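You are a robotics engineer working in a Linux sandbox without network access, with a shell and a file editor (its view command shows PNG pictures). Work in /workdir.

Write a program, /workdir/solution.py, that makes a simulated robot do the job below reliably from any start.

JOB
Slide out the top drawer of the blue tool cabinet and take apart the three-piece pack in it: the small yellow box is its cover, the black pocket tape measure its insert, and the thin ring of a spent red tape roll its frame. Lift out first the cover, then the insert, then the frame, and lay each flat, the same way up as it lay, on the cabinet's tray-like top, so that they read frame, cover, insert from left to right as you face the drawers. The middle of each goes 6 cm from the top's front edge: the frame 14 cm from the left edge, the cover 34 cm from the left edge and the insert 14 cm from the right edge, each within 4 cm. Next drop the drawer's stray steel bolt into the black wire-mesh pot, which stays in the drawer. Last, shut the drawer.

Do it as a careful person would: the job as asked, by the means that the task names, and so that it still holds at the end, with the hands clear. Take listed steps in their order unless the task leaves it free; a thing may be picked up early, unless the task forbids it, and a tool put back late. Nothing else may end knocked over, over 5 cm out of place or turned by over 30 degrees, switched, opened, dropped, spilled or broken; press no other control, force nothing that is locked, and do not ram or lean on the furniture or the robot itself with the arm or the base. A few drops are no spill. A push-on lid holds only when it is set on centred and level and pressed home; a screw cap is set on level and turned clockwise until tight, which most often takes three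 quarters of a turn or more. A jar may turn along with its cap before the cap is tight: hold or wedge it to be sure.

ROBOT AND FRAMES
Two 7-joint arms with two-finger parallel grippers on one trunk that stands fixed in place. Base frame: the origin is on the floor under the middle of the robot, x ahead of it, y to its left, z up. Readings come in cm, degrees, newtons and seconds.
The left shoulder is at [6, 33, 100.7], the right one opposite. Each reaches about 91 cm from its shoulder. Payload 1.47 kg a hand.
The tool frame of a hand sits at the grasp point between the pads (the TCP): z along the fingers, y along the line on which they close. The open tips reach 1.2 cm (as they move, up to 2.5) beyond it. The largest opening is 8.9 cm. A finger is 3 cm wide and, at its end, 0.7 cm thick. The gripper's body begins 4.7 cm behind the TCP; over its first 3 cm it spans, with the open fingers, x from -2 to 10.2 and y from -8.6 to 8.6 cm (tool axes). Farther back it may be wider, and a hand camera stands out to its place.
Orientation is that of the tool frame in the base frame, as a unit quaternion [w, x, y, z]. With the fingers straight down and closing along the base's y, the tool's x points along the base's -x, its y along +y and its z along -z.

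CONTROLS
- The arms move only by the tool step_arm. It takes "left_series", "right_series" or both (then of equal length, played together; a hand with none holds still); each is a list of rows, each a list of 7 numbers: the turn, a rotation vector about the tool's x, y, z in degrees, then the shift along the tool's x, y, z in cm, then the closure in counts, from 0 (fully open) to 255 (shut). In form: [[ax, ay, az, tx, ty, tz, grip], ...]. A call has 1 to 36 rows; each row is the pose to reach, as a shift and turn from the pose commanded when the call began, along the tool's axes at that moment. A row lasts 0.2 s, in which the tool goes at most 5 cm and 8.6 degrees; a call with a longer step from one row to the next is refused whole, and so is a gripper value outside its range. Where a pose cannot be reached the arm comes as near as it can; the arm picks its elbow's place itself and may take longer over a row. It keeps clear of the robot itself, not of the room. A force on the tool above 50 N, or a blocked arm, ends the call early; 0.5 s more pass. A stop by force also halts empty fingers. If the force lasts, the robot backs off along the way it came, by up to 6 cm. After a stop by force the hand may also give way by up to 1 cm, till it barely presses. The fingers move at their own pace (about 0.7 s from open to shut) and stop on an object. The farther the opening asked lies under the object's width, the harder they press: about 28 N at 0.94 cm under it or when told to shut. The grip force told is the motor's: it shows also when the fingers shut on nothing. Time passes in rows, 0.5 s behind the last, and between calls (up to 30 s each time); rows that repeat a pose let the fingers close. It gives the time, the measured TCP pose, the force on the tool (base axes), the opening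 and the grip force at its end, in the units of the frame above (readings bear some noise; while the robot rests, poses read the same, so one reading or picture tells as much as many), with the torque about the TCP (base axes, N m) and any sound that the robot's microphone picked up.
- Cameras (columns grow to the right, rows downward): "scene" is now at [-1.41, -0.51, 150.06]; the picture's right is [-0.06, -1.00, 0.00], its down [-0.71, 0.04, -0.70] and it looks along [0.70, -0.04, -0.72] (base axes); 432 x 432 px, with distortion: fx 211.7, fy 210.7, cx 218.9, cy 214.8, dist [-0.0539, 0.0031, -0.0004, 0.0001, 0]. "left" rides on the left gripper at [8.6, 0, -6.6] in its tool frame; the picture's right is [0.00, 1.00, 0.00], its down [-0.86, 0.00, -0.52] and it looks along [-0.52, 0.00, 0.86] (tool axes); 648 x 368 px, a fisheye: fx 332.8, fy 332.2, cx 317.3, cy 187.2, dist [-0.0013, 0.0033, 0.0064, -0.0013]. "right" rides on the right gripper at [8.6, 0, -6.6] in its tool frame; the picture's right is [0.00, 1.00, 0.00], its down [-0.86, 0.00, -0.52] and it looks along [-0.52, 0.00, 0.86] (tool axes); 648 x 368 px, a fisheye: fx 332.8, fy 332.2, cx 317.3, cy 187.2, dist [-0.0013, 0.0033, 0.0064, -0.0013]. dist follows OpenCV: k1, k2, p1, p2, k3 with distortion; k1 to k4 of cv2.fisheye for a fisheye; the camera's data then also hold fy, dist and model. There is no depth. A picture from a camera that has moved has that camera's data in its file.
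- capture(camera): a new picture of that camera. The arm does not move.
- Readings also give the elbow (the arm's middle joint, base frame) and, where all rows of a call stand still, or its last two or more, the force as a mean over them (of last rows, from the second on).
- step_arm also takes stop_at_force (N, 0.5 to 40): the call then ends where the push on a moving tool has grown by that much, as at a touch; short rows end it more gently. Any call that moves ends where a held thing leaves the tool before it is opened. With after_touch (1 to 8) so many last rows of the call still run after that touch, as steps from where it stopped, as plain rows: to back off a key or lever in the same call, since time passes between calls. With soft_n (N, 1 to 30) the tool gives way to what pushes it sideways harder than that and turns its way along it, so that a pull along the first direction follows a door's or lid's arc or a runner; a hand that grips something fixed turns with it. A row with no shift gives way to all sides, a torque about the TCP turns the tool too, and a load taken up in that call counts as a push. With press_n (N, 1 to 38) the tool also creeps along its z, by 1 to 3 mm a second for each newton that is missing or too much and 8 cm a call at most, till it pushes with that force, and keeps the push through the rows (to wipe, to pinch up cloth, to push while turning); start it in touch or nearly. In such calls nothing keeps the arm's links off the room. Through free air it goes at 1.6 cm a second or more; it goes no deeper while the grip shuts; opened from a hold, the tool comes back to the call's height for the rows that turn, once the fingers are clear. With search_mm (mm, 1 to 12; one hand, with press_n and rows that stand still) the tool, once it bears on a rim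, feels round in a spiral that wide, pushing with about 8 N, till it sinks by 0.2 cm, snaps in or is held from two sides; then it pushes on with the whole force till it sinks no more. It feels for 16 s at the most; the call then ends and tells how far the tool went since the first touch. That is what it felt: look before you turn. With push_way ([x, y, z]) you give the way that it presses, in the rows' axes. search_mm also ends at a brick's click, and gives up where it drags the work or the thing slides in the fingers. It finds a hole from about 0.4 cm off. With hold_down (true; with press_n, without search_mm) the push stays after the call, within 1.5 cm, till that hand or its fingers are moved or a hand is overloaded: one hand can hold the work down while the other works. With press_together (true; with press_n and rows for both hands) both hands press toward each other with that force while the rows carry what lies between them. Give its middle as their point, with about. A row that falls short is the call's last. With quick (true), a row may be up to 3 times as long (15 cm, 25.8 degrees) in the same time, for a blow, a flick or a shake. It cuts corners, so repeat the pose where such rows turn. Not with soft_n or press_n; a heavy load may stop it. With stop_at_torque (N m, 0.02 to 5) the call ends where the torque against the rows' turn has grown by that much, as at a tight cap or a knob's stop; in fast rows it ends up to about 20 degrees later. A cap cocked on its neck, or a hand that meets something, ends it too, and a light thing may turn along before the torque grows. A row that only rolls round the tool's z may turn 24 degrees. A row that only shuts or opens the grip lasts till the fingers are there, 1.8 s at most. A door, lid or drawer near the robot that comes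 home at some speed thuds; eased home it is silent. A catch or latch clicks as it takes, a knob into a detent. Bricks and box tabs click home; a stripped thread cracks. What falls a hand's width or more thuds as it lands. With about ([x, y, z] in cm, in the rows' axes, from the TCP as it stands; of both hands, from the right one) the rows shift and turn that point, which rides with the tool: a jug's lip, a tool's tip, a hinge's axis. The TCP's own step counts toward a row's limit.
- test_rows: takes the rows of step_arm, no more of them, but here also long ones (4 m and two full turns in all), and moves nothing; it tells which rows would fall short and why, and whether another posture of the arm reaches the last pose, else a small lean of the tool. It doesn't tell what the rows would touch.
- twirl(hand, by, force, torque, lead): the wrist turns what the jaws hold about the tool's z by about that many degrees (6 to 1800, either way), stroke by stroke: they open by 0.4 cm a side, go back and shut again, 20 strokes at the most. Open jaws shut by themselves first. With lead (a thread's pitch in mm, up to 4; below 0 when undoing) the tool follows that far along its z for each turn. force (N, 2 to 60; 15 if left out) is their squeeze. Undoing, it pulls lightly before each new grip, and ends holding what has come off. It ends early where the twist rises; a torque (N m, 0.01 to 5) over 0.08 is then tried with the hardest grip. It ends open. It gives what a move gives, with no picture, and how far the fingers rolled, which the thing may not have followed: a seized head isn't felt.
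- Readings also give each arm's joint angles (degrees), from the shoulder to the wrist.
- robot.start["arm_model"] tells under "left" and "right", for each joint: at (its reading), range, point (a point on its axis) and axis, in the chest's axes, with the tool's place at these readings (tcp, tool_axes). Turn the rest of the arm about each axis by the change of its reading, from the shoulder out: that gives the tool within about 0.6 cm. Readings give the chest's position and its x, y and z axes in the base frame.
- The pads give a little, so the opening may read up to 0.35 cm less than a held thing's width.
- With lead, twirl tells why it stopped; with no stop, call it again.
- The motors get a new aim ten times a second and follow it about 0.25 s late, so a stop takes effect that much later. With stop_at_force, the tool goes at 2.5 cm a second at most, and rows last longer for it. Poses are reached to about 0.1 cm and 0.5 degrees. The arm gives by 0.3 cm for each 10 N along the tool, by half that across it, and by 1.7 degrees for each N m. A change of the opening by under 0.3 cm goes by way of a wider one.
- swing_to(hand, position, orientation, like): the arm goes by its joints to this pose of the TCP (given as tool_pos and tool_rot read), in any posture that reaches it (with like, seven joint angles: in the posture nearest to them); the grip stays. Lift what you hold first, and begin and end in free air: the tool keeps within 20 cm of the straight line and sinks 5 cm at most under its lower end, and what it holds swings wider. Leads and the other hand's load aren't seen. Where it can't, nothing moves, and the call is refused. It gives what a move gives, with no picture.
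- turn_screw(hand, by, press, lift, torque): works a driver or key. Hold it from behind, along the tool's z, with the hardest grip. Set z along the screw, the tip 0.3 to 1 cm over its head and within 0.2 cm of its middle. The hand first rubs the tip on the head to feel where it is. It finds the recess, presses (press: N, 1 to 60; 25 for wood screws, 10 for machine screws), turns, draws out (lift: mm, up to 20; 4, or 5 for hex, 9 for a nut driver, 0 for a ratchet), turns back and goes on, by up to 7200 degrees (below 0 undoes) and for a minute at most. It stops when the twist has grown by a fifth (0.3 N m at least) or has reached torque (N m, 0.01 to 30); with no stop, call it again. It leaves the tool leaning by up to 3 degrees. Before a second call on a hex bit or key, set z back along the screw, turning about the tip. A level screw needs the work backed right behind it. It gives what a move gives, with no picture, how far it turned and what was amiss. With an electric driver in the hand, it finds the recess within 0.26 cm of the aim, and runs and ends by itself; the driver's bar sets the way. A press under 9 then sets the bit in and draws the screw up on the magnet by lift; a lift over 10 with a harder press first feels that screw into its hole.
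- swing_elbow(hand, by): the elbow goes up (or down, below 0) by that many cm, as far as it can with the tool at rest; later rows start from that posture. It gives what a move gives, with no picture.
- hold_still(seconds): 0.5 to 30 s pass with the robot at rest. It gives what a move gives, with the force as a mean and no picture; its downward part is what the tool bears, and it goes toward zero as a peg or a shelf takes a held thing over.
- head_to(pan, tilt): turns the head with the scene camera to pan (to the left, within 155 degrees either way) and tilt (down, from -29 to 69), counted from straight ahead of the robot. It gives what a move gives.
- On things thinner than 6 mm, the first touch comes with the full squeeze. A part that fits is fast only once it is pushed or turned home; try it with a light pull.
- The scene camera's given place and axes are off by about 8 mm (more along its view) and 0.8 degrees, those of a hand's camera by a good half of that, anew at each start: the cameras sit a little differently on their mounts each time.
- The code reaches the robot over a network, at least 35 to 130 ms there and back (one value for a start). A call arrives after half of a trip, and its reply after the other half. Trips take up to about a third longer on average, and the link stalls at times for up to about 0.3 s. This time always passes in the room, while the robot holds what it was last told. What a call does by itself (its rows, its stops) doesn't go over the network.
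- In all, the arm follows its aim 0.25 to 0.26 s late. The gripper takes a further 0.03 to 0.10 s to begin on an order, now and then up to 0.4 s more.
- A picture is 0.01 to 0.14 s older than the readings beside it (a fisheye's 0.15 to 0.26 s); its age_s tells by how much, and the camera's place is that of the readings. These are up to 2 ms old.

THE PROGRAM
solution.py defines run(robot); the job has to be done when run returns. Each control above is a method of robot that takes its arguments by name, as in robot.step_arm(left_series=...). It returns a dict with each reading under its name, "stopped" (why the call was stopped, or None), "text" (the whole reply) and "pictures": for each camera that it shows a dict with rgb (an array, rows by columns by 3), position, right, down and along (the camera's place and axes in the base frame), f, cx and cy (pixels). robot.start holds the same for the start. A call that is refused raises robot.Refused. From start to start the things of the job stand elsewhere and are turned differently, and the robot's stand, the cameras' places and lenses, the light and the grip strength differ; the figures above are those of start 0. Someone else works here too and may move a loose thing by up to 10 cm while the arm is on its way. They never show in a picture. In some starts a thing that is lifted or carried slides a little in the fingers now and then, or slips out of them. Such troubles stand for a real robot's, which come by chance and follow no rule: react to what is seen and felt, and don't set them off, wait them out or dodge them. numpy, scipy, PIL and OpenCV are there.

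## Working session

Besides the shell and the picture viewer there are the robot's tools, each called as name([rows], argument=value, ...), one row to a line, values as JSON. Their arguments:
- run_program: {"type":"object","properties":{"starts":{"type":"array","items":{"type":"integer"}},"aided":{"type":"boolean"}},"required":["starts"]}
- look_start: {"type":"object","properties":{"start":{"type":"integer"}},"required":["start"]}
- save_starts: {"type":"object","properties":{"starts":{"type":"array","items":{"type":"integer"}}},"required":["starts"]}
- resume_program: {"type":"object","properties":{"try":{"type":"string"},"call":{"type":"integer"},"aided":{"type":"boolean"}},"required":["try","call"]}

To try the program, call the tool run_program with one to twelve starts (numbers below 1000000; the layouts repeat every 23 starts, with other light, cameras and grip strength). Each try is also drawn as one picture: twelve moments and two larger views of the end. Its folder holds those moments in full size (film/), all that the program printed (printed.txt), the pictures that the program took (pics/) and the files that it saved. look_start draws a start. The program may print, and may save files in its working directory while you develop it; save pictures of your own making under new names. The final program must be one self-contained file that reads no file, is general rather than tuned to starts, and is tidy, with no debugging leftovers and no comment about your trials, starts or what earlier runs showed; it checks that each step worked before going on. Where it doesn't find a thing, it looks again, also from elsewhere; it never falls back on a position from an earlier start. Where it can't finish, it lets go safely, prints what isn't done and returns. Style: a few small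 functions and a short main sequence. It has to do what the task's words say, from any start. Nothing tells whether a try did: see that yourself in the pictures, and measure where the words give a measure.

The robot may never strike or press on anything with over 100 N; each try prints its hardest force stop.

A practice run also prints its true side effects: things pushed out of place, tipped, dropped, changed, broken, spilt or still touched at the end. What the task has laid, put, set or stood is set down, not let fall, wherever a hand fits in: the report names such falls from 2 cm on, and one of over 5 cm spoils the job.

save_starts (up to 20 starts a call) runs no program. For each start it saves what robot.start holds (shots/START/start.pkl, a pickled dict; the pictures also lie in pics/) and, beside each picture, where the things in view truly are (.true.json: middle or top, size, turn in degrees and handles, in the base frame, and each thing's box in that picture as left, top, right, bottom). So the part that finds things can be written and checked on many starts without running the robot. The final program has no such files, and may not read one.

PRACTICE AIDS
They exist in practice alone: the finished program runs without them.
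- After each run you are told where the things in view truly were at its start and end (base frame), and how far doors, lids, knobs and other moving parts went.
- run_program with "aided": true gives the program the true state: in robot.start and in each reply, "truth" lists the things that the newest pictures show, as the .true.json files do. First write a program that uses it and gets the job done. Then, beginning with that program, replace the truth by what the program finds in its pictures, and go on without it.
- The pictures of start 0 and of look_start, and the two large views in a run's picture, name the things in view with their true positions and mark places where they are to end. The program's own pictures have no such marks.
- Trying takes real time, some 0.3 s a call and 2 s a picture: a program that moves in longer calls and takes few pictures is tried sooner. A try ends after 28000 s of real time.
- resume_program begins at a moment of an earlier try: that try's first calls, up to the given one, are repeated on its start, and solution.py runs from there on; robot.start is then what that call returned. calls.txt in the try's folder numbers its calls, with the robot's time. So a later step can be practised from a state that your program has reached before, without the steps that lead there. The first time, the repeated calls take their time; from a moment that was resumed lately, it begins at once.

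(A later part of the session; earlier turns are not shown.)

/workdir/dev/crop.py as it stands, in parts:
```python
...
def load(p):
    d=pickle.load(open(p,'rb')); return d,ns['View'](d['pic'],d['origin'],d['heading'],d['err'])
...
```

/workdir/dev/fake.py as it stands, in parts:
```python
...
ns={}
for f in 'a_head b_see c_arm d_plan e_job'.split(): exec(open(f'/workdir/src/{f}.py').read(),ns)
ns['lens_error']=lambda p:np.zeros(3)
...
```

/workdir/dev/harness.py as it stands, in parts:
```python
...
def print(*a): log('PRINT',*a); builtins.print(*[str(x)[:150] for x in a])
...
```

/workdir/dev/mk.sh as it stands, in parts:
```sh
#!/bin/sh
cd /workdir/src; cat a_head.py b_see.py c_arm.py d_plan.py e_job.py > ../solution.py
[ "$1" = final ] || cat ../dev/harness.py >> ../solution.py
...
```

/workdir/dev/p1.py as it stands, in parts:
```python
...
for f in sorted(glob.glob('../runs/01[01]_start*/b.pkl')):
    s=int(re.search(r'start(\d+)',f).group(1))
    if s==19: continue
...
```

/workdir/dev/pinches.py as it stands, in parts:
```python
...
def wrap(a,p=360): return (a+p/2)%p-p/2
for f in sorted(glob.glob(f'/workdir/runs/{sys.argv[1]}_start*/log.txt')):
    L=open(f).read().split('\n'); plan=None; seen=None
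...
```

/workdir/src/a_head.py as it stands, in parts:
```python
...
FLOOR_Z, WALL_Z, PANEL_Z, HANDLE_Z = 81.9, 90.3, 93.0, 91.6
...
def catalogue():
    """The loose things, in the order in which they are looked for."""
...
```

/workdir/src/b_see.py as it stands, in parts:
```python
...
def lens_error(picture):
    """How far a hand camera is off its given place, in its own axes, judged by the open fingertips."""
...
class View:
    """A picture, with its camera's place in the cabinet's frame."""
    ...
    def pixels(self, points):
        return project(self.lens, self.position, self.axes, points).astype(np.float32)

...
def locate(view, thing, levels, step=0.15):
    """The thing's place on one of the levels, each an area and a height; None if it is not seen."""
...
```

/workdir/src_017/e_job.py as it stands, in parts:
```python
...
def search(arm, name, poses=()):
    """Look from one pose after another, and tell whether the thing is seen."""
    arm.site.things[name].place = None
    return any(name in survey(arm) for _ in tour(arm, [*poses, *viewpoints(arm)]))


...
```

run_program(starts=[170,171,172,173,174,175,176,177,178,179,180,181])

```text
start 170: the program ran to its end; ended at 309 s after 142 calls; force stops 0; side effects: none; picture: runs/025_start170/film.png
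truly, at the start (base frame, cm): top tool cabinet drawer middle [76.2, 10.0, 85.2], slid to 0.0 (shut 0.0, open 37.5); tool cabinet top top [86.8, 10.0, 96.0], turned -90.0 degrees
truly, at the end (base frame, cm): top tool cabinet drawer middle [76.2, 10.0, 85.2], slid to -0.0 (shut 0.0, open 37.5); washer box middle [70.7, 10.4, 97.5], turned -180.0 degrees; tool cabinet top top [86.8, 10.0, 96.0], turned -90.0 degrees; pocket tape measure middle [69.4, -9.8, 97.3], turned 180.0 degrees; spent tape roll middle [70.9, 29.1, 97.0], turned -164.0 degrees; bolt middle [96.0, 3.1, 82.9], turned -133.0 degrees; pen pot middle [96.3, 2.9, 86.8], turned 98.0 degrees
truly, parts that move: top tool cabinet drawer slides from 0 (shut) to 375 (open) mm: 0 at the start, 0 to 375 on the way, -0 at the end; second tool cabinet drawer slides from 0 (shut) to 375 (open) mm: 0 at the start, 0 to 0 on the way, 0 at the end; third tool cabinet drawer slides from 0 (shut) to 375 (open) mm: 0 at the start, 0 to 0 on the way, 0 at the end
The job is done.

start 171: the program ran to its end; ended at 336 s after 149 calls; force stops 0; side effects: none; picture: runs/025_start171/film.png
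truly, at the start (base frame, cm): top tool cabinet drawer middle [81.2, 5.0, 85.2], slid to 0.0 (shut 0.0, open 37.5); tool cabinet top top [91.8, 5.0, 96.0], turned -90.0 degrees
truly, at the end (base frame, cm): top tool cabinet drawer middle [81.2, 5.0, 85.2], slid to -0.0 (shut 0.0, open 37.5); washer box middle [76.1, 5.7, 97.5], turned 180.0 degrees; tool cabinet top top [91.8, 5.0, 96.0], turned -90.0 degrees; pocket tape measure middle [74.7, -14.3, 97.3], turned -180.0 degrees; spent tape roll middle [76.3, 25.6, 97.0], turned 175.0 degrees
truly, parts that move: top tool cabinet drawer slides from 0 (shut) to 375 (open) mm: 0 at the start, 0 to 375 on the way, -0 at the end; second tool cabinet drawer slides from 0 (shut) to 375 (open) mm: 0 at the start, 0 to 0 on the way, 0 at the end; third tool cabinet drawer slides from 0 (shut) to 375 (open) mm: 0 at the start, 0 to 0 on the way, 0 at the end
Setback: it found no way there; nothing moved
The job is done.

start 172: the program ran to its end; ended at 334 s after 154 calls; force stops 0; side effects: none; picture: runs/025_start172/film.png
truly, at the start (base frame, cm): top tool cabinet drawer middle [81.2, 5.0, 85.2], slid to 0.0 (shut 0.0, open 37.5); tool cabinet top top [91.8, 5.0, 96.0], turned -90.0 degrees
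truly, at the end (base frame, cm): top tool cabinet drawer middle [81.2, 5.0, 85.2], slid to -0.0 (shut 0.0, open 37.5); washer box middle [76.0, 5.1, 97.5], turned -180.0 degrees; tool cabinet top top [91.8, 5.0, 96.0], turned -90.0 degrees; pocket tape measure middle [74.5, -14.9, 97.3], turned -180.0 degrees; spent tape roll middle [76.1, 25.1, 97.0], turned -173.0 degrees
truly, parts that move: top tool cabinet drawer slides from 0 (shut) to 375 (open) mm: 0 at the start, 0 to 375 on the way, -0 at the end; second tool cabinet drawer slides from 0 (shut) to 375 (open) mm: 0 at the start, 0 to 0 on the way, 0 at the end; third tool cabinet drawer slides from 0 (shut) to 375 (open) mm: 0 at the start, 0 to 0 on the way, 0 at the end
The job is done.

start 173: the program ran to its end; ended at 328 s after 149 calls; force stops 0; side effects: none; picture: runs/025_start173/film.png
truly, at the start (base frame, cm): top tool cabinet drawer middle [76.2, 5.0, 85.2], slid to 0.0 (shut 0.0, open 37.5); tool cabinet top top [86.8, 5.0, 96.0], turned -90.0 degrees
truly, at the end (base frame, cm): top tool cabinet drawer middle [76.2, 5.0, 85.2], slid to -0.0 (shut 0.0, open 37.5); washer box middle [70.9, 4.7, 97.5], turned 180.0 degrees; tool cabinet top top [86.8, 5.0, 96.0], turned -90.0 degrees; pocket tape measure middle [69.8, -15.3, 97.3], turned 180.0 degrees; spent tape roll middle [71.2, 24.6, 97.0], turned 176.0 degrees
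truly, parts that move: top tool cabinet drawer slides from 0 (shut) to 375 (open) mm: 0 at the start, 0 to 375 on the way, -0 at the end; second tool cabinet drawer slides from 0 (shut) to 375 (open) mm: 0 at the start, 0 to 0 on the way, 0 at the end; third tool cabinet drawer slides from 0 (shut) to 375 (open) mm: 0 at the start, 0 to 0 on the way, 0 at the end
The job is done.

start 174: the program ran to its end; ended at 307 s after 145 calls; force stops 0; side effects: none; picture: runs/025_start174/film.png
truly, at the start (base frame, cm): top tool cabinet drawer middle [81.2, 0.0, 85.2], slid to 0.0 (shut 0.0, open 37.5); tool cabinet top top [91.8, 0.0, 96.0], turned -90.0 degrees
truly, at the end (base frame, cm): top tool cabinet drawer middle [81.2, 0.0, 85.2], slid to -0.0 (shut 0.0, open 37.5); washer box middle [76.3, 0.1, 97.5], turned 165.0 degrees; tool cabinet top top [91.8, 0.0, 96.0], turned -90.0 degrees; pocket tape measure middle [74.5, -19.9, 97.3], turned 180.0 degrees; spent tape roll middle [75.9, 20.3, 97.0], turned -176.0 degrees; pen pot middle [103.5, -9.7, 86.8], turned -16.0 degrees
truly, parts that move: top tool cabinet drawer slides from 0 (shut) to 375 (open) mm: 0 at the start, 0 to 375 on the way, -0 at the end; second tool cabinet drawer slides from 0 (shut) to 375 (open) mm: 0 at the start, 0 to 0 on the way, 0 at the end; third tool cabinet drawer slides from 0 (shut) to 375 (open) mm: 0 at the start, 0 to 0 on the way, 0 at the end
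The job is done.

start 175: the program ran to its end; ended at 306 s after 138 calls; force stops 0; side effects: none; picture: runs/025_start175/film.png
truly, at the start (base frame, cm): top tool cabinet drawer middle [76.2, 5.0, 85.2], slid to 0.0 (shut 0.0, open 37.5); tool cabinet top top [86.8, 5.0, 96.0], turned -90.0 degrees
truly, at the end (base frame, cm): top tool cabinet drawer middle [76.2, 5.0, 85.2], slid to -0.0 (shut 0.0, open 37.5); washer box middle [70.9, 5.3, 97.5], turned -180.0 degrees; tool cabinet top top [86.8, 5.0, 96.0], turned -90.0 degrees; pocket tape measure middle [69.6, -14.6, 97.3], turned -180.0 degrees; spent tape roll middle [70.8, 25.2, 97.0], turned 179.0 degrees; bolt middle [102.4, 3.0, 85.1], turned -119.0 degrees; pen pot middle [100.3, 3.5, 86.8], turned 140.0 degrees
truly, parts that move: top tool cabinet drawer slides from 0 (shut) to 375 (open) mm: 0 at the start, 0 to 375 on the way, -0 at the end; second tool cabinet drawer slides from 0 (shut) to 375 (open) mm: 0 at the start, 0 to 0 on the way, 0 at the end; third tool cabinet drawer slides from 0 (shut) to 375 (open) mm: 0 at the start, 0 to 0 on the way, 0 at the end
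The job is done.

start 176: the program ran to its end; ended at 386 s after 172 calls; force stops 0; side effects: none; picture: runs/025_start176/film.png
truly, at the start (base frame, cm): top tool cabinet drawer middle [81.2, 5.0, 85.2], slid to 0.0 (shut 0.0, open 37.5); tool cabinet top top [91.8, 5.0, 96.0], turned -90.0 degrees
truly, at the end (base frame, cm): top tool cabinet drawer middle [81.2, 5.0, 85.2], slid to -0.0 (shut 0.0, open 37.5); washer box middle [76.0, 4.9, 97.5], turned 178.0 degrees; tool cabinet top top [91.8, 5.0, 96.0], turned -90.0 degrees; pocket tape measure middle [74.7, -15.3, 97.3], turned 179.0 degrees; spent tape roll middle [76.5, 24.6, 97.0], turned 175.0 degrees
truly, parts that move: top tool cabinet drawer slides from 0 (shut) to 375 (open) mm: 0 at the start, 0 to 375 on the way, -0 at the end; second tool cabinet drawer slides from 0 (shut) to 375 (open) mm: 0 at the start, 0 to 0 on the way, 0 at the end; third tool cabinet drawer slides from 0 (shut) to 375 (open) mm: 0 at the start, 0 to 0 on the way, 0 at the end
Setback: the bolt had to be shifted into the open first
The job is done.

start 177: the program ran to its end; ended at 311 s after 136 calls; force stops 0; side effects: none; picture: runs/025_start177/film.png
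truly, at the start (base frame, cm): top tool cabinet drawer middle [76.2, 5.0, 85.2], slid to 0.0 (shut 0.0, open 37.5); tool cabinet top top [86.8, 5.0, 96.0], turned -90.0 degrees
truly, at the end (base frame, cm): top tool cabinet drawer middle [76.2, 5.0, 85.2], slid to -0.0 (shut 0.0, open 37.5); washer box middle [70.7, 4.6, 97.5], turned 179.0 degrees; tool cabinet top top [86.8, 5.0, 96.0], turned -90.0 degrees; pocket tape measure middle [69.2, -15.4, 97.3], turned 179.0 degrees; spent tape roll middle [70.8, 24.4, 97.0], turned 179.0 degrees; bolt middle [93.6, -16.2, 85.1], turned -130.0 degrees; pen pot middle [94.2, -15.4, 86.8], turned 97.0 degrees
truly, parts that move: top tool cabinet drawer slides from 0 (shut) to 375 (open) mm: 0 at the start, 0 to 375 on the way, -0 at the end; second tool cabinet drawer slides from 0 (shut) to 375 (open) mm: 0 at the start, 0 to 0 on the way, 0 at the end; third tool cabinet drawer slides from 0 (shut) to 375 (open) mm: 0 at the start, 0 to 0 on the way, 0 at the end
The job is done.

start 178: the program ran to its end; ended at 447 s after 204 calls; force stops 0; side effects: none; picture: runs/025_start178/film.png
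truly, at the start (base frame, cm): top tool cabinet drawer middle [81.2, 5.0, 85.2], slid to 0.0 (shut 0.0, open 37.5); tool cabinet top top [91.8, 5.0, 96.0], turned -90.0 degrees
truly, at the end (base frame, cm): top tool cabinet drawer middle [81.2, 5.0, 85.2], slid to -0.0 (shut 0.0, open 37.5); washer box middle [75.4, 6.0, 97.5], turned 179.0 degrees; tool cabinet top top [91.8, 5.0, 96.0], turned -90.0 degrees; pocket tape measure middle [74.3, -14.0, 97.3], turned 180.0 degrees; spent tape roll middle [76.0, 25.8, 97.0], turned 173.0 degrees; bolt middle [107.0, -0.9, 82.9], turned -16.0 degrees; pen pot middle [106.8, -1.8, 86.8], turned 56.0 degrees
truly, parts that move: top tool cabinet drawer slides from 0 (shut) to 375 (open) mm: 0 at the start, 0 to 375 on the way, -0 at the end; second tool cabinet drawer slides from 0 (shut) to 375 (open) mm: 0 at the start, 0 to 0 on the way, 0 at the end; third tool cabinet drawer slides from 0 (shut) to 375 (open) mm: 0 at the start, 0 to 0 on the way, 0 at the end
Setback: the bolt had to be shifted into the open first
Setback: the right hand did not get through: stopped in row 16 (right hand): the held thing left the tool; the commanded pose is now the measured one
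Setback: the right hand did not get through: stopped in row 8 (right hand): the held thing left the tool; the commanded pose is now the measured one
The job is done.

start 179: the program ran to its end; ended at 328 s after 157 calls; force stops 0; side effects: none; picture: runs/025_start179/film.png
truly, at the start (base frame, cm): top tool cabinet drawer middle [64.5, -57.4, 85.2], slid to 0.0 (shut 0.0, open 37.5); tool cabinet top top [72.0, -64.9, 96.0], turned -135.0 degrees
truly, at the end (base frame, cm): top tool cabinet drawer middle [64.5, -57.4, 85.2], slid to -0.0 (shut 0.0, open 37.5); washer box middle [61.1, -53.7, 97.5], turned 135.0 degrees; tool cabinet top top [72.0, -64.9, 96.0], turned -135.0 degrees; pocket tape measure middle [45.9, -66.7, 97.3], turned 135.0 degrees; spent tape roll middle [75.2, -39.6, 97.0], turned 131.0 degrees
truly, parts that move: top tool cabinet drawer slides from 0 (shut) to 375 (open) mm: 0 at the start, 0 to 344.9 on the way, -0 at the end; second tool cabinet drawer slides from 0 (shut) to 375 (open) mm: 0 at the start, 0 to 0 on the way, 0 at the end; third tool cabinet drawer slides from 0 (shut) to 375 (open) mm: 0 at the start, 0 to 0 on the way, 0 at the end
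Setback: the bolt had to be shifted into the open first
The job is done.

start 180: the program ran to its end; ended at 298 s after 136 calls; force stops 0; side effects: none; picture: runs/025_start180/film.png
truly, at the start (base frame, cm): top tool cabinet drawer middle [60.9, -60.9, 85.2], slid to 0.0 (shut 0.0, open 37.5); tool cabinet top top [68.4, -68.4, 96.0], turned -135.0 degrees
truly, at the end (base frame, cm): top tool cabinet drawer middle [60.9, -60.9, 85.2], slid to -0.0 (shut 0.0, open 37.5); washer box middle [57.4, -57.4, 97.5], turned 135.0 degrees; tool cabinet top top [68.4, -68.4, 96.0], turned -135.0 degrees; pocket tape measure middle [42.3, -70.6, 97.3], turned 135.0 degrees; spent tape roll middle [71.4, -43.3, 97.0], turned 116.0 degrees
truly, parts that move: top tool cabinet drawer slides from 0 (shut) to 375 (open) mm: 0 at the start, 0 to 346.6 on the way, -0 at the end; second tool cabinet drawer slides from 0 (shut) to 375 (open) mm: 0 at the start, 0 to 0 on the way, 0 at the end; third tool cabinet drawer slides from 0 (shut) to 375 (open) mm: 0 at the start, 0 to 0 on the way, 0 at the end; fourth tool cabinet drawer slides from 0 (shut) to 375 (open) mm: 0 at the start, 0 to 0 on the way, 0 at the end
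The job is done.

start 181: the program ran to its end; ended at 316 s after 139 calls; force stops 0; side effects: none; picture: runs/025_start181/film.png
truly, at the start (base frame, cm): top tool cabinet drawer middle [76.2, 5.0, 85.2], slid to 0.0 (shut 0.0, open 37.5); tool cabinet top top [86.8, 5.0, 96.0], turned -90.0 degrees
truly, at the end (base frame, cm): top tool cabinet drawer middle [76.2, 5.0, 85.2], slid to -0.0 (shut 0.0, open 37.5); washer box middle [70.7, 4.8, 97.5], turned 179.0 degrees; tool cabinet top top [86.8, 5.0, 96.0], turned -90.0 degrees; pocket tape measure middle [69.5, -15.2, 97.3], turned 179.0 degrees; spent tape roll middle [70.9, 24.7, 97.0], turned -178.0 degrees; bolt middle [94.1, 2.1, 82.9], turned 22.0 degrees; pen pot middle [93.9, 1.1, 86.8], turned 63.0 degrees
truly, parts that move: top tool cabinet drawer slides from 0 (shut) to 375 (open) mm: 0 at the start, 0 to 375 on the way, -0 at the end; second tool cabinet drawer slides from 0 (shut) to 375 (open) mm: 0 at the start, 0 to 0 on the way, 0 at the end; third tool cabinet drawer slides from 0 (shut) to 375 (open) mm: 0 at the start, 0 to 0 on the way, 0 at the end
The job is done.
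```

```bash
cd /workdir && ls runs/025_start171 runs/025_start171/pics | head -70; tail -40 runs/025_start171/calls.txt | cut -c1-150; cat runs/025_start171/pics/$(ls runs/025_start171/pics | grep json | tail -1) | head -c 900
```

```text
runs/025_start171:
calls.txt
film
film.png
pics
printed.txt
solution.py

runs/025_start171/pics:
000_left.json
000_left.png
000_right.json
000_right.png
000_scene.json
000_scene.png
004_scene.json
004_scene.png
006_right.json
006_right.png
032_left.json
032_left.png
038_left.json
038_left.png
055_left.json
055_left.png
061_right.json
061_right.png
067_right.json
067_right.png
083_right.json
083_right.png
089_left.json
089_left.png
094_left.json
094_left.png
110_left.json
110_left.png
117_right.json
117_right.png
120_right.json
120_right.png
126_right.json
126_right.png
139_right.json
139_right.png
149_right.json
149_right.png
152_right.json
152_right.png
155_right.json
155_right.png
161_left.json
161_left.png
176_right.json
176_right.png
182_left.json
182_left.png
109 245.6 s capture
110 247.4 s test_rows
111 247.6 s test_rows
112 250.8 s step_arm
113 254.8 s step_arm
114 256.4 s step_arm
115 258.2 s step_arm
116 258.3 s test_rows
117 261.9 s step_arm
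118 262.0 s capture
119 263.5 s test_rows
120 264.9 s step_arm
121 265.0 s capture
122 265.2 s test_rows
123 268.6 s step_arm
124 268.9 s capture
125 273.2 s swing_to
126 275.8 s swing_to
127 275.9 s test_rows
128 278.9 s step_arm
129 279.1 s capture
130 282.8 s swing_to
131 285.7 s swing_to
132 289.1 s step_arm
133 291.4 s step_arm
134 294.4 s step_arm
135 303.2 s step_arm
136 312.0 s step_arm
137 315.0 s step_arm
138 317.0 s step_arm
139 319.4 s step_arm
140 319.5 s test_rows
141 322.4 s step_arm
142 322.6 s capture
143 326.4 s swing_to
144 329.3 s swing_to
145 329.4 s test_rows
146 332.4 s step_arm
147 332.5 s capture
148 336.1 s swing_to
{"position": [61.95, 25.27, 120.36], "right": [-0.0045, -1.0, 0.0022], "down": [-0.9704, 0.0038, -0.2413], "along": [0.2413, -0.0033, -0.9704], "f": 332.8, "cx": 317.3, "cy": 187.2, "fy": 332.2, "dist": [-0.0013, 0.0033, 0.0064, -0.0013], "model": "fisheye", "age_s": 0.195}
```

```bash
cd /workdir && cat > dev/potsheet.py <<'E'
"""Contact sheet: last close picture of the pot in each run of a batch (uses only the saved pictures)."""
import sys,glob,json,pickle,re,numpy as np,cv2
src=''.join(open('/workdir/src/'+f).read() for f in ('a_head.py','b_see.py')); exec(src)
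frames={}
for p in sorted(glob.glob('/workdir/runs/0*_start*/v05.pkl')):
    n=int(re.search(r'start(\d+)',p).group(1))%23; frames[n]=p
tiles=[]
for d in sorted(glob.glob(f'/workdir/runs/{sys.argv[1]}_start*')):
    n=int(d.split('start')[-1]); f=pickle.load(open(frames[n%23],'rb')); pot=catalogue()['pot']; tile=None
    for j in sorted(glob.glob(d+'/pics/*_[rl]*.json'))[::-1]:
        pic=json.load(open(j)); pic['rgb']=cv2.imread(j[:-4]+'png')[:,:,::-1].copy(); pic['position']=np.array(pic['position'])
        v=View(pic,f['origin'],f['heading'])
        if v.position[2]>118.5 or 'left' in j: continue
        pl=locate(v,pot,[(((-34,5),(-28,28)),FLOOR_Z)])
        if pl is None or np.hypot(*(pl[:2]-v.position[:2]))>12: continue
        c=v.pixels(pl[None,:3]+[0,0,4])[0]; im=cv2.getRectSubPix(pic['rgb'],(170,170),(float(c[0]),float(c[1])))
        tile=cv2.resize((255*(im/255.)**0.6).astype(np.uint8),(320,320),interpolation=cv2.INTER_CUBIC); break
    if tile is None: tile=np.zeros((320,320,3),np.uint8)
    cv2.putText(tile,f'{n} {j.split("/")[-1][:3]}',(4,18),0,0.6,(255,255,0),2); tiles.append(tile)
while len(tiles)%4: tiles.append(0*tiles[0])
cv2.imwrite('/workdir/dev/pics/pots.png',np.vstack([np.hstack(tiles[i:i+4]) for i in range(0,len(tiles),4)])[:,:,::-1])
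E
python dev/potsheet.py 025
cat > dev/measure.py <<'E'
import sys,numpy as np
# start: top x y yaw | cover | insert | frame
for l in sys.stdin:
    v=[float(x) for x in l.split()]
    if not v: continue
    a=np.radians(v[3]+90); R=np.array([[np.cos(a),-np.sin(a)],[np.sin(a),np.cos(a)]])
    out=[np.linalg.norm((np.array(v[4+2*i:6+2*i])-v[1:3])@R-[-17,y]) for i,y in enumerate((0,-20,20))]
    print(int(v[0]),np.round(out,1))
E
python dev/measure.py <<'E'
170 86.8 10 -90 70.7 10.4 69.4 -9.8 70.9 29.1
171 91.8 5 -90 76.1 5.7 74.7 -14.3 76.3 25.6
172 91.8 5 -90 76.0 5.1 74.5 -14.9 76.1 25.1
173 86.8 5 -90 70.9 4.7 69.8 -15.3 71.2 24.6
174 91.8 0 -90 76.3 0.1 74.5 -19.9 75.9 20.3
175 86.8 5 -90 70.9 5.3 69.6 -14.6 70.8 25.2
176 91.8 5 -90 76.0 4.9 74.7 -15.3 76.5 24.6
177 86.8 5 -90 70.7 4.6 69.2 -15.4 70.8 24.4
178 91.8 5 -90 75.4 6.0 74.3 -14.0 76.0 25.8
179 72.0 -64.9 -135 61.1 -53.7 45.9 -66.7 75.2 -39.6
180 68.4 -68.4 -135 57.4 -57.4 42.3 -70.6 71.4 -43.3
181 86.8 5 -90 70.7 4.8 69.5 -15.2 70.9 24.7
E
```

```text
170 [1.  0.4 1.4]
171 [1.5 0.7 1.6]
172 [1.2 0.3 1.3]
173 [1.1 0.3 1.5]
174 [1.5 0.3 1.1]
175 [1.1 0.4 1. ]
176 [1.2 0.3 1.7]
177 [1.  0.7 1.2]
178 [1.2 1.1 1.4]
179 [1.4 0.3 1.4]
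180 [1.4 0.1 1.4]
181 [0.9 0.4 1.1]
```

View /workdir/dev/pics/pots.png

```text
The path /workdir/dev/pics/pots.png does not exist. Please provide a valid path.
```

```bash
cd /workdir && ls -d dev/pics pics 2>&1; mkdir -p dev/pics; python dev/potsheet.py 025; ls -la dev/pics/pots.png
```

```text
ls: cannot access 'dev/pics': No such file or directory
pics
-rw-r--r-- 1 agent agent 991659 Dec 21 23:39 dev/pics/pots.png
```

View /workdir/dev/pics/pots.png

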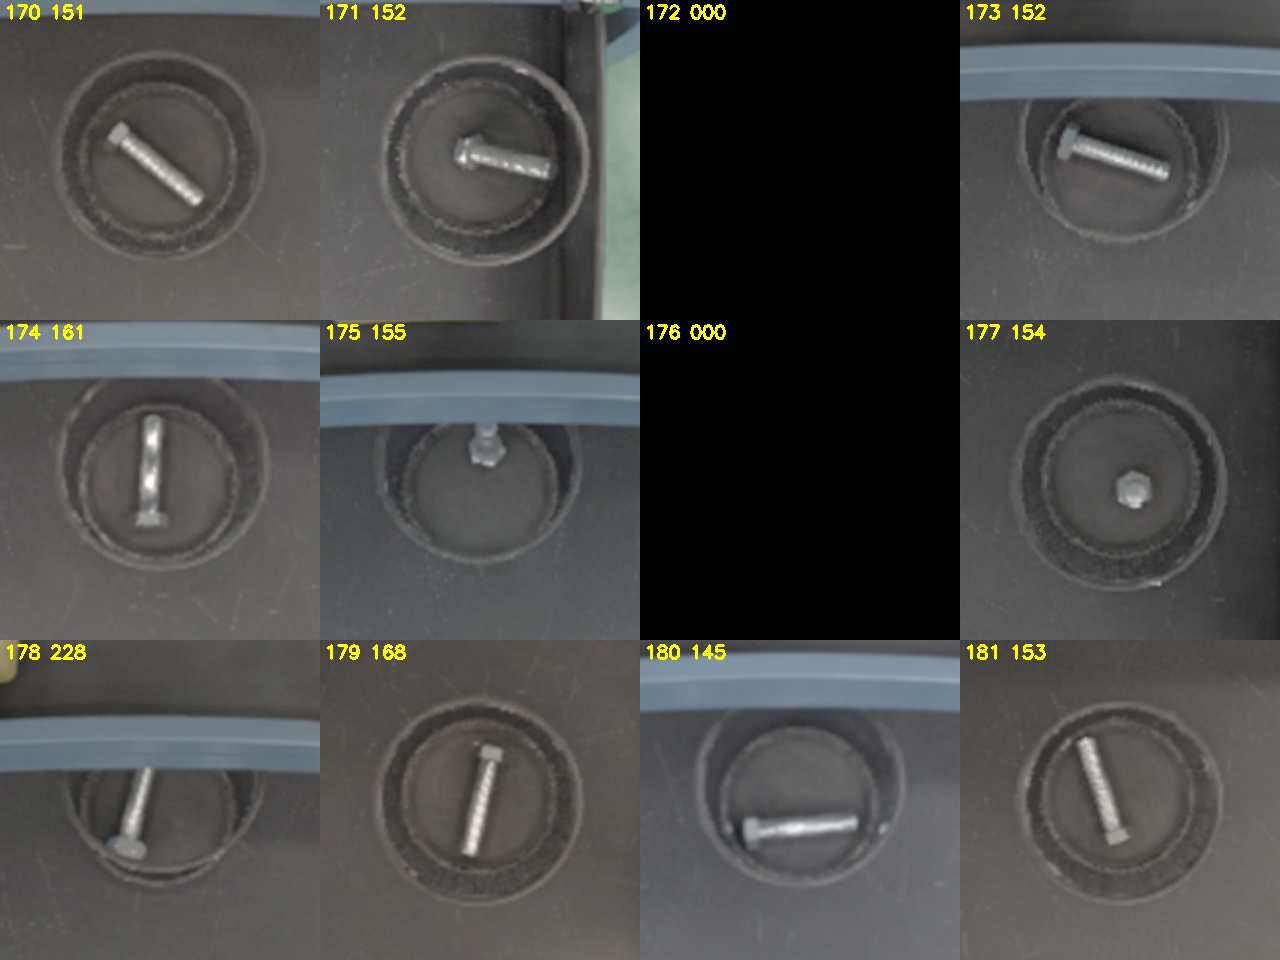

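View /workdir/runs/025_start178/film.png

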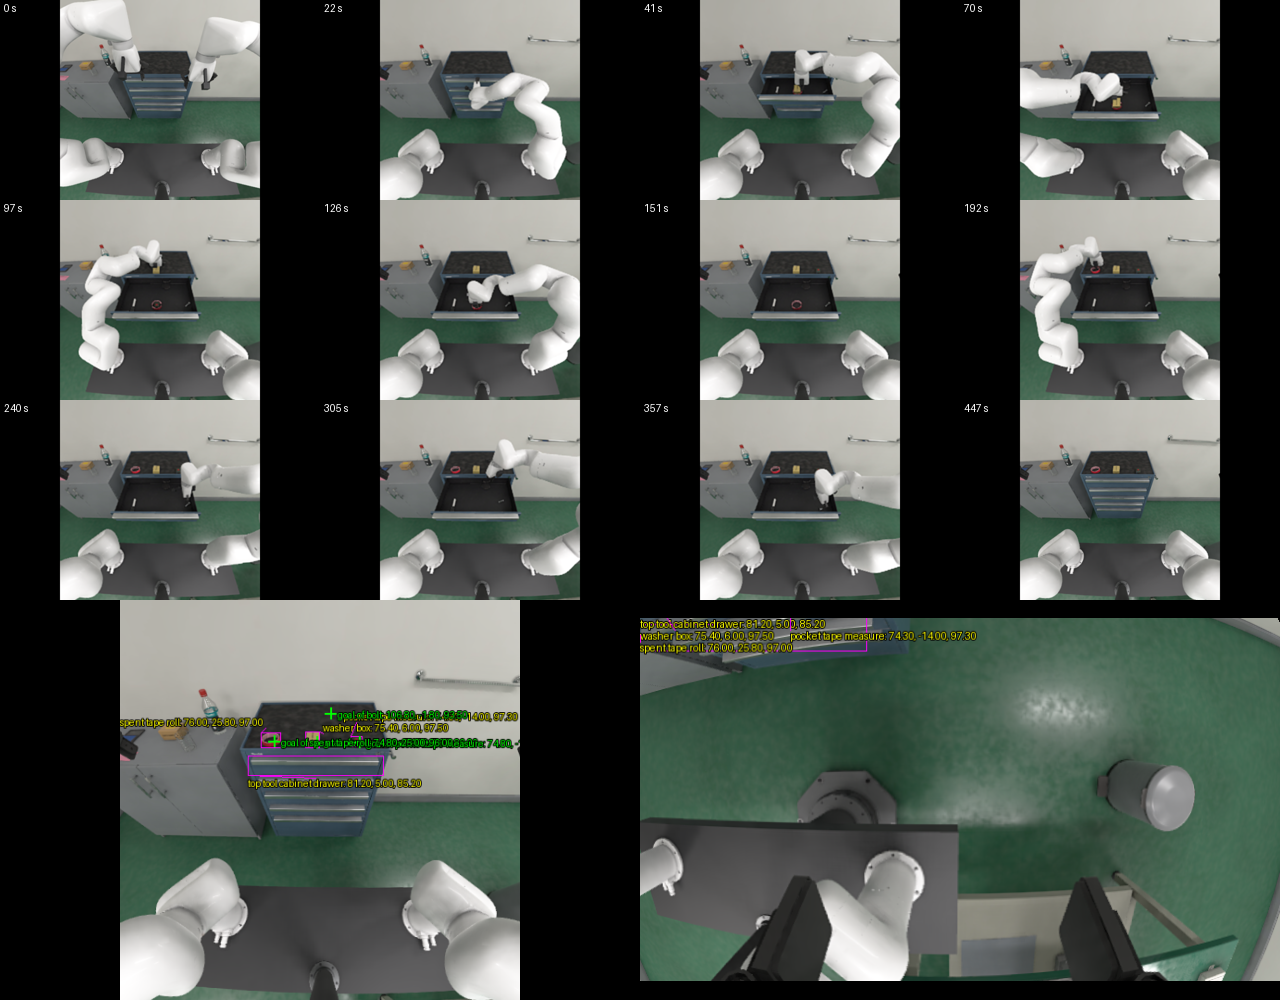

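```bash
cd /workdir && python - <<'E'
s=open('dev/potsheet.py').read()
s=s.replace("'a_head.py','b_see.py'","'a_head.py','b_see.py'")
s=s.replace("pot=catalogue()['pot']; tile=None","pot=catalogue()['pot']; tile=None\n    p0=json.load(open(d+'/pics/000_right.json')); p0['rgb']=cv2.imread(d+'/pics/000_right.png')[:,:,::-1].copy(); err=lens_error(p0); pot.least_score=0.3")
s=s.replace("v=View(pic,f['origin'],f['heading'])","v=View(pic,f['origin'],f['heading'],err)")
open('dev/potsheet.py','w').write(s)
E
python dev/potsheet.py '025'; for s in 172 176; do for j in $(ls runs/025_start$s/pics/*right.json | tail -6); do echo $j $(python -c "import json;print(json.load(open('$j'))['position'])"); done; done
```

```text
runs/025_start172/pics/147_right.json [63.04, -19.95, 115.29]
runs/025_start172/pics/150_right.json [62.94, -20.12, 115.56]
runs/025_start172/pics/154_right.json [47.66, 4.87, 130.81]
runs/025_start172/pics/157_right.json [60.42, -15.1, 120.41]
runs/025_start172/pics/178_right.json [47.55, 4.77, 131.23]
runs/025_start172/pics/181_right.json [60.36, -15.28, 120.23]
runs/025_start176/pics/153_right.json [37.11, 18.52, 99.21]
runs/025_start176/pics/166_right.json [53.86, -11.76, 115.41]
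runs/025_start176/pics/176_right.json [54.08, -11.37, 115.55]
runs/025_start176/pics/179_right.json [54.0, -11.33, 115.51]
runs/025_start176/pics/183_right.json [47.34, 5.16, 130.98]
runs/025_start176/pics/202_right.json [47.53, 4.89, 131.18]
```

View /workdir/runs/025_start172/pics/150_right.png

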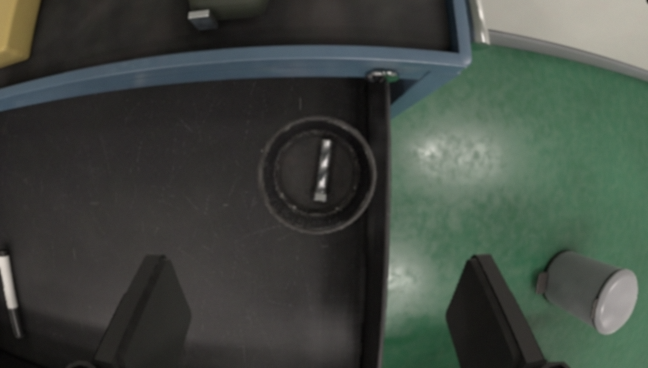

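View /workdir/runs/025_start176/pics/179_right.png

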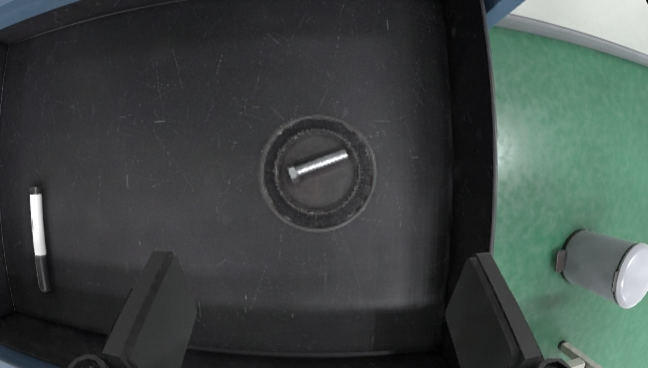

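run_program(starts=[182,183,184,185,186,187,188,189,190,191,192,214])

```text
start 182: the program ran to its end; ended at 577 s after 260 calls; force stops 0; side effects: none; picture: runs/026_start182/film.png
truly, at the start (base frame, cm): top tool cabinet drawer middle [86.2, 0.0, 85.2], slid to 0.0 (shut 0.0, open 37.5); tool cabinet top top [96.8, 0.0, 96.0], turned -90.0 degrees
truly, at the end (base frame, cm): top tool cabinet drawer middle [86.2, 0.0, 85.2], slid to -0.0 (shut 0.0, open 37.5); washer box middle [81.2, 0.5, 97.5], turned -180.0 degrees; tool cabinet top top [96.8, 0.0, 96.0], turned -90.0 degrees; pocket tape measure middle [79.9, -19.5, 97.3], turned -180.0 degrees; spent tape roll middle [81.2, 20.6, 97.0], turned -173.0 degrees
truly, parts that move: top tool cabinet drawer slides from 0 (shut) to 375 (open) mm: 0 at the start, 0 to 375 on the way, -0 at the end; second tool cabinet drawer slides from 0 (shut) to 375 (open) mm: 0 at the start, 0 to 0 on the way, 0 at the end; third tool cabinet drawer slides from 0 (shut) to 375 (open) mm: 0 at the start, 0 to 0 on the way, 0 at the end; fourth tool cabinet drawer slides from 0 (shut) to 375 (open) mm: 0 at the start, 0 to 0 on the way, 0 at the end
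Setback: the left hand did not get through: stopped in row 15 (left hand): the held thing left the tool; the commanded pose is now the measured one
Setback: the fingers do not get down beside the cover
Setback: the bolt had to be shifted into the open first
Setback: the right hand did not get through: stopped in row 11 (right hand): the held thing left the tool; the commanded pose is now the measured one
Setback: the bolt had to be shifted into the open first
Setback: the right hand did not get through: stopped in row 10 (right hand): the held thing left the tool; the commanded pose is now the measured one
Setback: the right hand did not get through: stopped in row 9 (right hand): the held thing left the tool; the commanded pose is now the measured one
The job is done.

start 183: the program ran to its end; ended at 379 s after 174 calls; force stops 0; side effects: none; picture: runs/026_start183/film.png
truly, at the start (base frame, cm): top tool cabinet drawer middle [81.2, 0.0, 85.2], slid to 0.0 (shut 0.0, open 37.5); tool cabinet top top [91.8, 0.0, 96.0], turned -90.0 degrees
truly, at the end (base frame, cm): top tool cabinet drawer middle [81.2, 0.0, 85.2], slid to -0.0 (shut 0.0, open 37.5); washer box middle [76.2, 0.4, 97.5], turned 165.0 degrees; tool cabinet top top [91.8, 0.0, 96.0], turned -90.0 degrees; pocket tape measure middle [74.8, -19.6, 97.3], turned -179.0 degrees; spent tape roll middle [75.8, 20.5, 97.0], turned -169.0 degrees
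truly, parts that move: top tool cabinet drawer slides from 0 (shut) to 375 (open) mm: 0 at the start, 0 to 375 on the way, -0 at the end; second tool cabinet drawer slides from 0 (shut) to 375 (open) mm: 0 at the start, 0 to 0 on the way, 0 at the end; third tool cabinet drawer slides from 0 (shut) to 375 (open) mm: 0 at the start, 0 to 0 on the way, 0 at the end
Setback: the bolt had to be shifted into the open first
The job is done.

start 184: the program ran to its end; ended at 394 s after 177 calls; force stops 0; side effects: none; picture: runs/026_start184/film.png
truly, at the start (base frame, cm): top tool cabinet drawer middle [81.2, 5.0, 85.2], slid to 0.0 (shut 0.0, open 37.5); tool cabinet top top [91.8, 5.0, 96.0], turned -90.0 degrees
truly, at the end (base frame, cm): top tool cabinet drawer middle [81.2, 5.0, 85.2], slid to -0.0 (shut 0.0, open 37.5); washer box middle [76.5, 5.4, 97.5], turned 166.0 degrees; tool cabinet top top [91.8, 5.0, 96.0], turned -90.0 degrees; pocket tape measure middle [75.1, -14.8, 97.3], turned -179.0 degrees; spent tape roll middle [76.0, 25.1, 97.0], turned 176.0 degrees; bolt middle [97.4, -15.6, 85.1], turned 138.0 degrees; pen pot middle [98.3, -17.8, 86.8], turned 80.0 degrees
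truly, parts that move: top tool cabinet drawer slides from 0 (shut) to 375 (open) mm: 0 at the start, 0 to 375 on the way, -0 at the end; second tool cabinet drawer slides from 0 (shut) to 375 (open) mm: 0 at the start, 0 to 0 on the way, 0 at the end; third tool cabinet drawer slides from 0 (shut) to 375 (open) mm: 0 at the start, 0 to 0 on the way, 0 at the end
Setback: it found no way there; nothing moved
Setback: the right hand did not get through: stopped in row 9 (right hand): the held thing left the tool; the commanded pose is now the measured one
Setback: the bolt had to be shifted into the open first
The job is done.

start 185: the program ran to its end; ended at 339 s after 147 calls; force stops 0; side effects: none; picture: runs/026_start185/film.png
truly, at the start (base frame, cm): top tool cabinet drawer middle [81.2, 5.0, 85.2], slid to 0.0 (shut 0.0, open 37.5); tool cabinet top top [91.8, 5.0, 96.0], turned -90.0 degrees
truly, at the end (base frame, cm): top tool cabinet drawer middle [81.2, 5.0, 85.2], slid to -0.0 (shut 0.0, open 37.5); washer box middle [76.0, 5.3, 97.5], turned 179.0 degrees; tool cabinet top top [91.8, 5.0, 96.0], turned -90.0 degrees; pocket tape measure middle [74.3, -14.7, 97.3], turned 179.0 degrees; spent tape roll middle [76.3, 25.1, 97.0], turned 179.0 degrees
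truly, parts that move: top tool cabinet drawer slides from 0 (shut) to 375 (open) mm: 0 at the start, 0 to 375 on the way, -0 at the end; second tool cabinet drawer slides from 0 (shut) to 375 (open) mm: 0 at the start, 0 to 0 on the way, 0 at the end; third tool cabinet drawer slides from 0 (shut) to 375 (open) mm: 0 at the start, 0 to 0 on the way, 0 at the end
The job is done.

start 186: the program ran to its end; ended at 304 s after 140 calls; force stops 0; side effects: none; picture: runs/026_start186/film.png
truly, at the start (base frame, cm): top tool cabinet drawer middle [76.2, 5.0, 85.2], slid to 0.0 (shut 0.0, open 37.5); tool cabinet top top [86.8, 5.0, 96.0], turned -90.0 degrees
truly, at the end (base frame, cm): top tool cabinet drawer middle [76.2, 5.0, 85.2], slid to -0.0 (shut 0.0, open 37.5); washer box middle [70.7, 4.5, 97.5], turned -180.0 degrees; tool cabinet top top [86.8, 5.0, 96.0], turned -90.0 degrees; pocket tape measure middle [69.5, -15.6, 97.3], turned -180.0 degrees; spent tape roll middle [70.5, 24.7, 97.0], turned -150.0 degrees; bolt middle [100.5, 6.2, 85.2], turned 96.0 degrees; pen pot middle [100.3, 4.7, 86.8], turned 154.0 degrees
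truly, parts that move: top tool cabinet drawer slides from 0 (shut) to 375 (open) mm: 0 at the start, 0 to 375 on the way, -0 at the end; second tool cabinet drawer slides from 0 (shut) to 375 (open) mm: 0 at the start, 0 to 0 on the way, 0 at the end; third tool cabinet drawer slides from 0 (shut) to 375 (open) mm: 0 at the start, 0 to 0 on the way, 0 at the end
The job is done.

start 187: the program ran to its end; ended at 325 s after 147 calls; force stops 0; side effects: none; picture: runs/026_start187/film.png
truly, at the start (base frame, cm): top tool cabinet drawer middle [81.2, 5.0, 85.2], slid to 0.0 (shut 0.0, open 37.5); tool cabinet top top [91.8, 5.0, 96.0], turned -90.0 degrees
truly, at the end (base frame, cm): top tool cabinet drawer middle [81.2, 5.0, 85.2], slid to -0.0 (shut 0.0, open 37.5); washer box middle [76.5, 5.2, 97.5], turned 166.0 degrees; tool cabinet top top [91.8, 5.0, 96.0], turned -90.0 degrees; pocket tape measure middle [75.2, -14.7, 97.3], turned -179.0 degrees; spent tape roll middle [75.8, 25.3, 97.0], turned -160.0 degrees
truly, parts that move: top tool cabinet drawer slides from 0 (shut) to 375 (open) mm: 0 at the start, 0 to 375 on the way, -0 at the end; second tool cabinet drawer slides from 0 (shut) to 375 (open) mm: 0 at the start, 0 to 0 on the way, 0 at the end; third tool cabinet drawer slides from 0 (shut) to 375 (open) mm: 0 at the start, 0 to 0 on the way, 0 at the end
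The job is done.

start 188: the program ran to its end; ended at 670 s after 428 calls; force stops 0; side effects: none; picture: runs/026_start188/film.png
truly, at the start (base frame, cm): top tool cabinet drawer middle [81.2, 5.0, 85.2], slid to 0.0 (shut 0.0, open 37.5); tool cabinet top top [91.8, 5.0, 96.0], turned -90.0 degrees
truly, at the end (base frame, cm): top tool cabinet drawer middle [43.7, 5.0, 85.2], slid to 37.5 (shut 0.0, open 37.5); washer box middle [76.0, 5.1, 97.5], turned -179.0 degrees; tool cabinet top top [91.8, 5.0, 96.0], turned -90.0 degrees; pocket tape measure middle [74.9, -14.9, 97.3], turned -165.0 degrees; spent tape roll middle [75.9, 24.9, 97.0], turned 176.0 degrees; bolt middle [59.2, -4.9, 84.7], turned -47.0 degrees; pen pot middle [63.5, -21.0, 86.8], turned 89.0 degrees; marker pen middle [45.4, 25.0, 82.8], turned -180.0 degrees
truly, parts that move: top tool cabinet drawer slides from 0 (shut) to 375 (open) mm: 0 at the start, 0 to 375 on the way, 375 at the end; second tool cabinet drawer slides from 0 (shut) to 375 (open) mm: 0 at the start, 0 to 0 on the way, 0 at the end; third tool cabinet drawer slides from 0 (shut) to 375 (open) mm: 0 at the start, 0 to 0 on the way, 0 at the end; fourth tool cabinet drawer slides from 0 (shut) to 375 (open) mm: 0 at the start, 0 to 0 on the way, 0 at the end
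Setback: the bolt had to be shifted into the open first
Setback: the right hand did not get through: stopped in row 8 (right hand): the held thing left the tool; the commanded pose is now the measured one
Setback: the bolt is not to be seen
Setback: the bolt is not to be seen
Setback: the bolt is not to be seen
Setback: the bolt is not to be seen
Setback: the bolt is not to be seen
Setback: the bolt is not to be seen
Setback: the bolt is not to be seen
Setback: the bolt is not to be seen
Setback: the bolt is not to be seen
Setback: the bolt is not to be seen
Not done: drop the bolt into the pot; check the pieces; shut the drawer; check the pieces once more; take the hands clear

start 189: the program ran to its end; ended at 300 s after 141 calls; force stops 0; side effects: none; picture: runs/026_start189/film.png
truly, at the start (base frame, cm): top tool cabinet drawer middle [57.4, -57.4, 85.2], slid to 0.0 (shut 0.0, open 37.5); tool cabinet top top [64.9, -64.9, 96.0], turned -135.0 degrees
truly, at the end (base frame, cm): top tool cabinet drawer middle [57.4, -57.4, 85.2], slid to -0.0 (shut 0.0, open 37.5); washer box middle [54.3, -53.2, 97.5], turned 136.0 degrees; tool cabinet top top [64.9, -64.9, 96.0], turned -135.0 degrees; pocket tape measure middle [39.2, -66.6, 97.3], turned 135.0 degrees; spent tape roll middle [69.1, -37.8, 97.0], turned 135.0 degrees
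truly, parts that move: top tool cabinet drawer slides from 0 (shut) to 375 (open) mm: 0 at the start, 0 to 298.1 on the way, -0 at the end; second tool cabinet drawer slides from 0 (shut) to 375 (open) mm: 0 at the start, 0 to 0 on the way, 0 at the end; third tool cabinet drawer slides from 0 (shut) to 375 (open) mm: 0 at the start, 0 to 0 on the way, 0 at the end; fourth tool cabinet drawer slides from 0 (shut) to 375 (open) mm: 0 at the start, 0 to 0 on the way, 0 at the end
The job is done.

start 190: the program ran to its end; ended at 439 s after 192 calls; force stops 0; side effects: none; picture: runs/026_start190/film.png
truly, at the start (base frame, cm): top tool cabinet drawer middle [86.2, 0.0, 85.2], slid to 0.0 (shut 0.0, open 37.5); tool cabinet top top [96.8, 0.0, 96.0], turned -90.0 degrees
truly, at the end (base frame, cm): top tool cabinet drawer middle [86.2, 0.0, 85.2], slid to -0.0 (shut 0.0, open 37.5); washer box middle [81.1, 0.0, 97.5], turned -179.0 degrees; tool cabinet top top [96.8, 0.0, 96.0], turned -90.0 degrees; pocket tape measure middle [80.0, -19.9, 97.3], turned -179.0 degrees; spent tape roll middle [80.6, 20.2, 97.0], turned -174.0 degrees
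truly, parts that move: top tool cabinet drawer slides from 0 (shut) to 375 (open) mm: 0 at the start, 0 to 375 on the way, -0 at the end; second tool cabinet drawer slides from 0 (shut) to 375 (open) mm: 0 at the start, 0 to 0 on the way, 0 at the end; third tool cabinet drawer slides from 0 (shut) to 375 (open) mm: 0 at the start, 0 to 0 on the way, 0 at the end; fourth tool cabinet drawer slides from 0 (shut) to 375 (open) mm: 0 at the start, 0 to 0 on the way, 0 at the end
Setback: the right hand did not get through: stopped in row 12 (right hand): the held thing left the tool; the commanded pose is now the measured one
Setback: the bolt had to be shifted into the open first
The job is done.

start 191: the program ran to its end; ended at 440 s after 202 calls; force stops 0; side effects: none; picture: runs/026_start191/film.png
truly, at the start (base frame, cm): top tool cabinet drawer middle [81.2, 0.0, 85.2], slid to 0.0 (shut 0.0, open 37.5); tool cabinet top top [91.8, 0.0, 96.0], turned -90.0 degrees
truly, at the end (base frame, cm): top tool cabinet drawer middle [81.2, 0.0, 85.2], slid to -0.0 (shut 0.0, open 37.5); washer box middle [76.2, 0.0, 97.5], turned 180.0 degrees; tool cabinet top top [91.8, 0.0, 96.0], turned -90.0 degrees; pocket tape measure middle [74.9, -20.0, 97.3], turned 180.0 degrees; spent tape roll middle [76.6, 20.1, 97.0], turned -173.0 degrees; bolt middle [95.0, -24.7, 83.2], turned 8.0 degrees; pen pot middle [94.5, -25.2, 86.8], turned 21.0 degrees
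truly, parts that move: top tool cabinet drawer slides from 0 (shut) to 375 (open) mm: 0 at the start, 0 to 375 on the way, -0 at the end; second tool cabinet drawer slides from 0 (shut) to 375 (open) mm: 0 at the start, 0 to 0 on the way, 0 at the end; third tool cabinet drawer slides from 0 (shut) to 375 (open) mm: 0 at the start, 0 to 0 on the way, 0 at the end
Setback: the bolt had to be shifted into the open first
Setback: the hand does not hold the bolt
Setback: the right hand did not get through: stopped in row 3 (right hand): the held thing left the tool; the commanded pose is now the measured one
The job is done.

start 192: the program ran to its end; ended at 303 s after 140 calls; force stops 0; side effects: none; picture: runs/026_start192/film.png
truly, at the start (base frame, cm): top tool cabinet drawer middle [76.2, 0.0, 85.2], slid to 0.0 (shut 0.0, open 37.5); tool cabinet top top [86.8, 0.0, 96.0], turned -90.0 degrees
truly, at the end (base frame, cm): top tool cabinet drawer middle [76.2, 0.0, 85.2], slid to -0.0 (shut 0.0, open 37.5); washer box middle [71.3, 0.2, 97.5], turned 165.0 degrees; tool cabinet top top [86.8, 0.0, 96.0], turned -90.0 degrees; pocket tape measure middle [69.7, -19.8, 97.3], turned -180.0 degrees; spent tape roll middle [70.7, 20.4, 97.0], turned -177.0 degrees; bolt middle [98.6, -27.1, 85.2], turned 19.0 degrees; pen pot middle [98.0, -25.5, 86.8], turned -83.0 degrees
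truly, parts that move: top tool cabinet drawer slides from 0 (shut) to 375 (open) mm: 0 at the start, 0 to 375 on the way, -0 at the end; second tool cabinet drawer slides from 0 (shut) to 375 (open) mm: 0 at the start, 0 to 0 on the way, 0 at the end; third tool cabinet drawer slides from 0 (shut) to 375 (open) mm: 0 at the start, 0 to 0 on the way, 0 at the end
The job is done.

start 214: the program ran to its end; ended at 414 s after 179 calls; force stops 0; side effects: none; picture: runs/026_start214/film.png
truly, at the start (base frame, cm): top tool cabinet drawer middle [81.2, 0.0, 85.2], slid to 0.0 (shut 0.0, open 37.5); tool cabinet top top [91.8, 0.0, 96.0], turned -90.0 degrees
truly, at the end (base frame, cm): top tool cabinet drawer middle [81.2, 0.0, 85.2], slid to -0.0 (shut 0.0, open 37.5); washer box middle [76.5, 0.3, 97.5], turned 164.0 degrees; tool cabinet top top [91.8, 0.0, 96.0], turned -90.0 degrees; pocket tape measure middle [74.5, -19.6, 97.3], turned 179.0 degrees; spent tape roll middle [76.4, 20.4, 97.0], turned -175.0 degrees
truly, parts that move: top tool cabinet drawer slides from 0 (shut) to 375 (open) mm: 0 at the start, 0 to 375 on the way, -0 at the end; second tool cabinet drawer slides from 0 (shut) to 375 (open) mm: 0 at the start, 0 to 0 on the way, 0 at the end; third tool cabinet drawer slides from 0 (shut) to 375 (open) mm: 0 at the start, 0 to 0 on the way, 0 at the end
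Setback: the bolt had to be shifted into the open first
The job is done.
```

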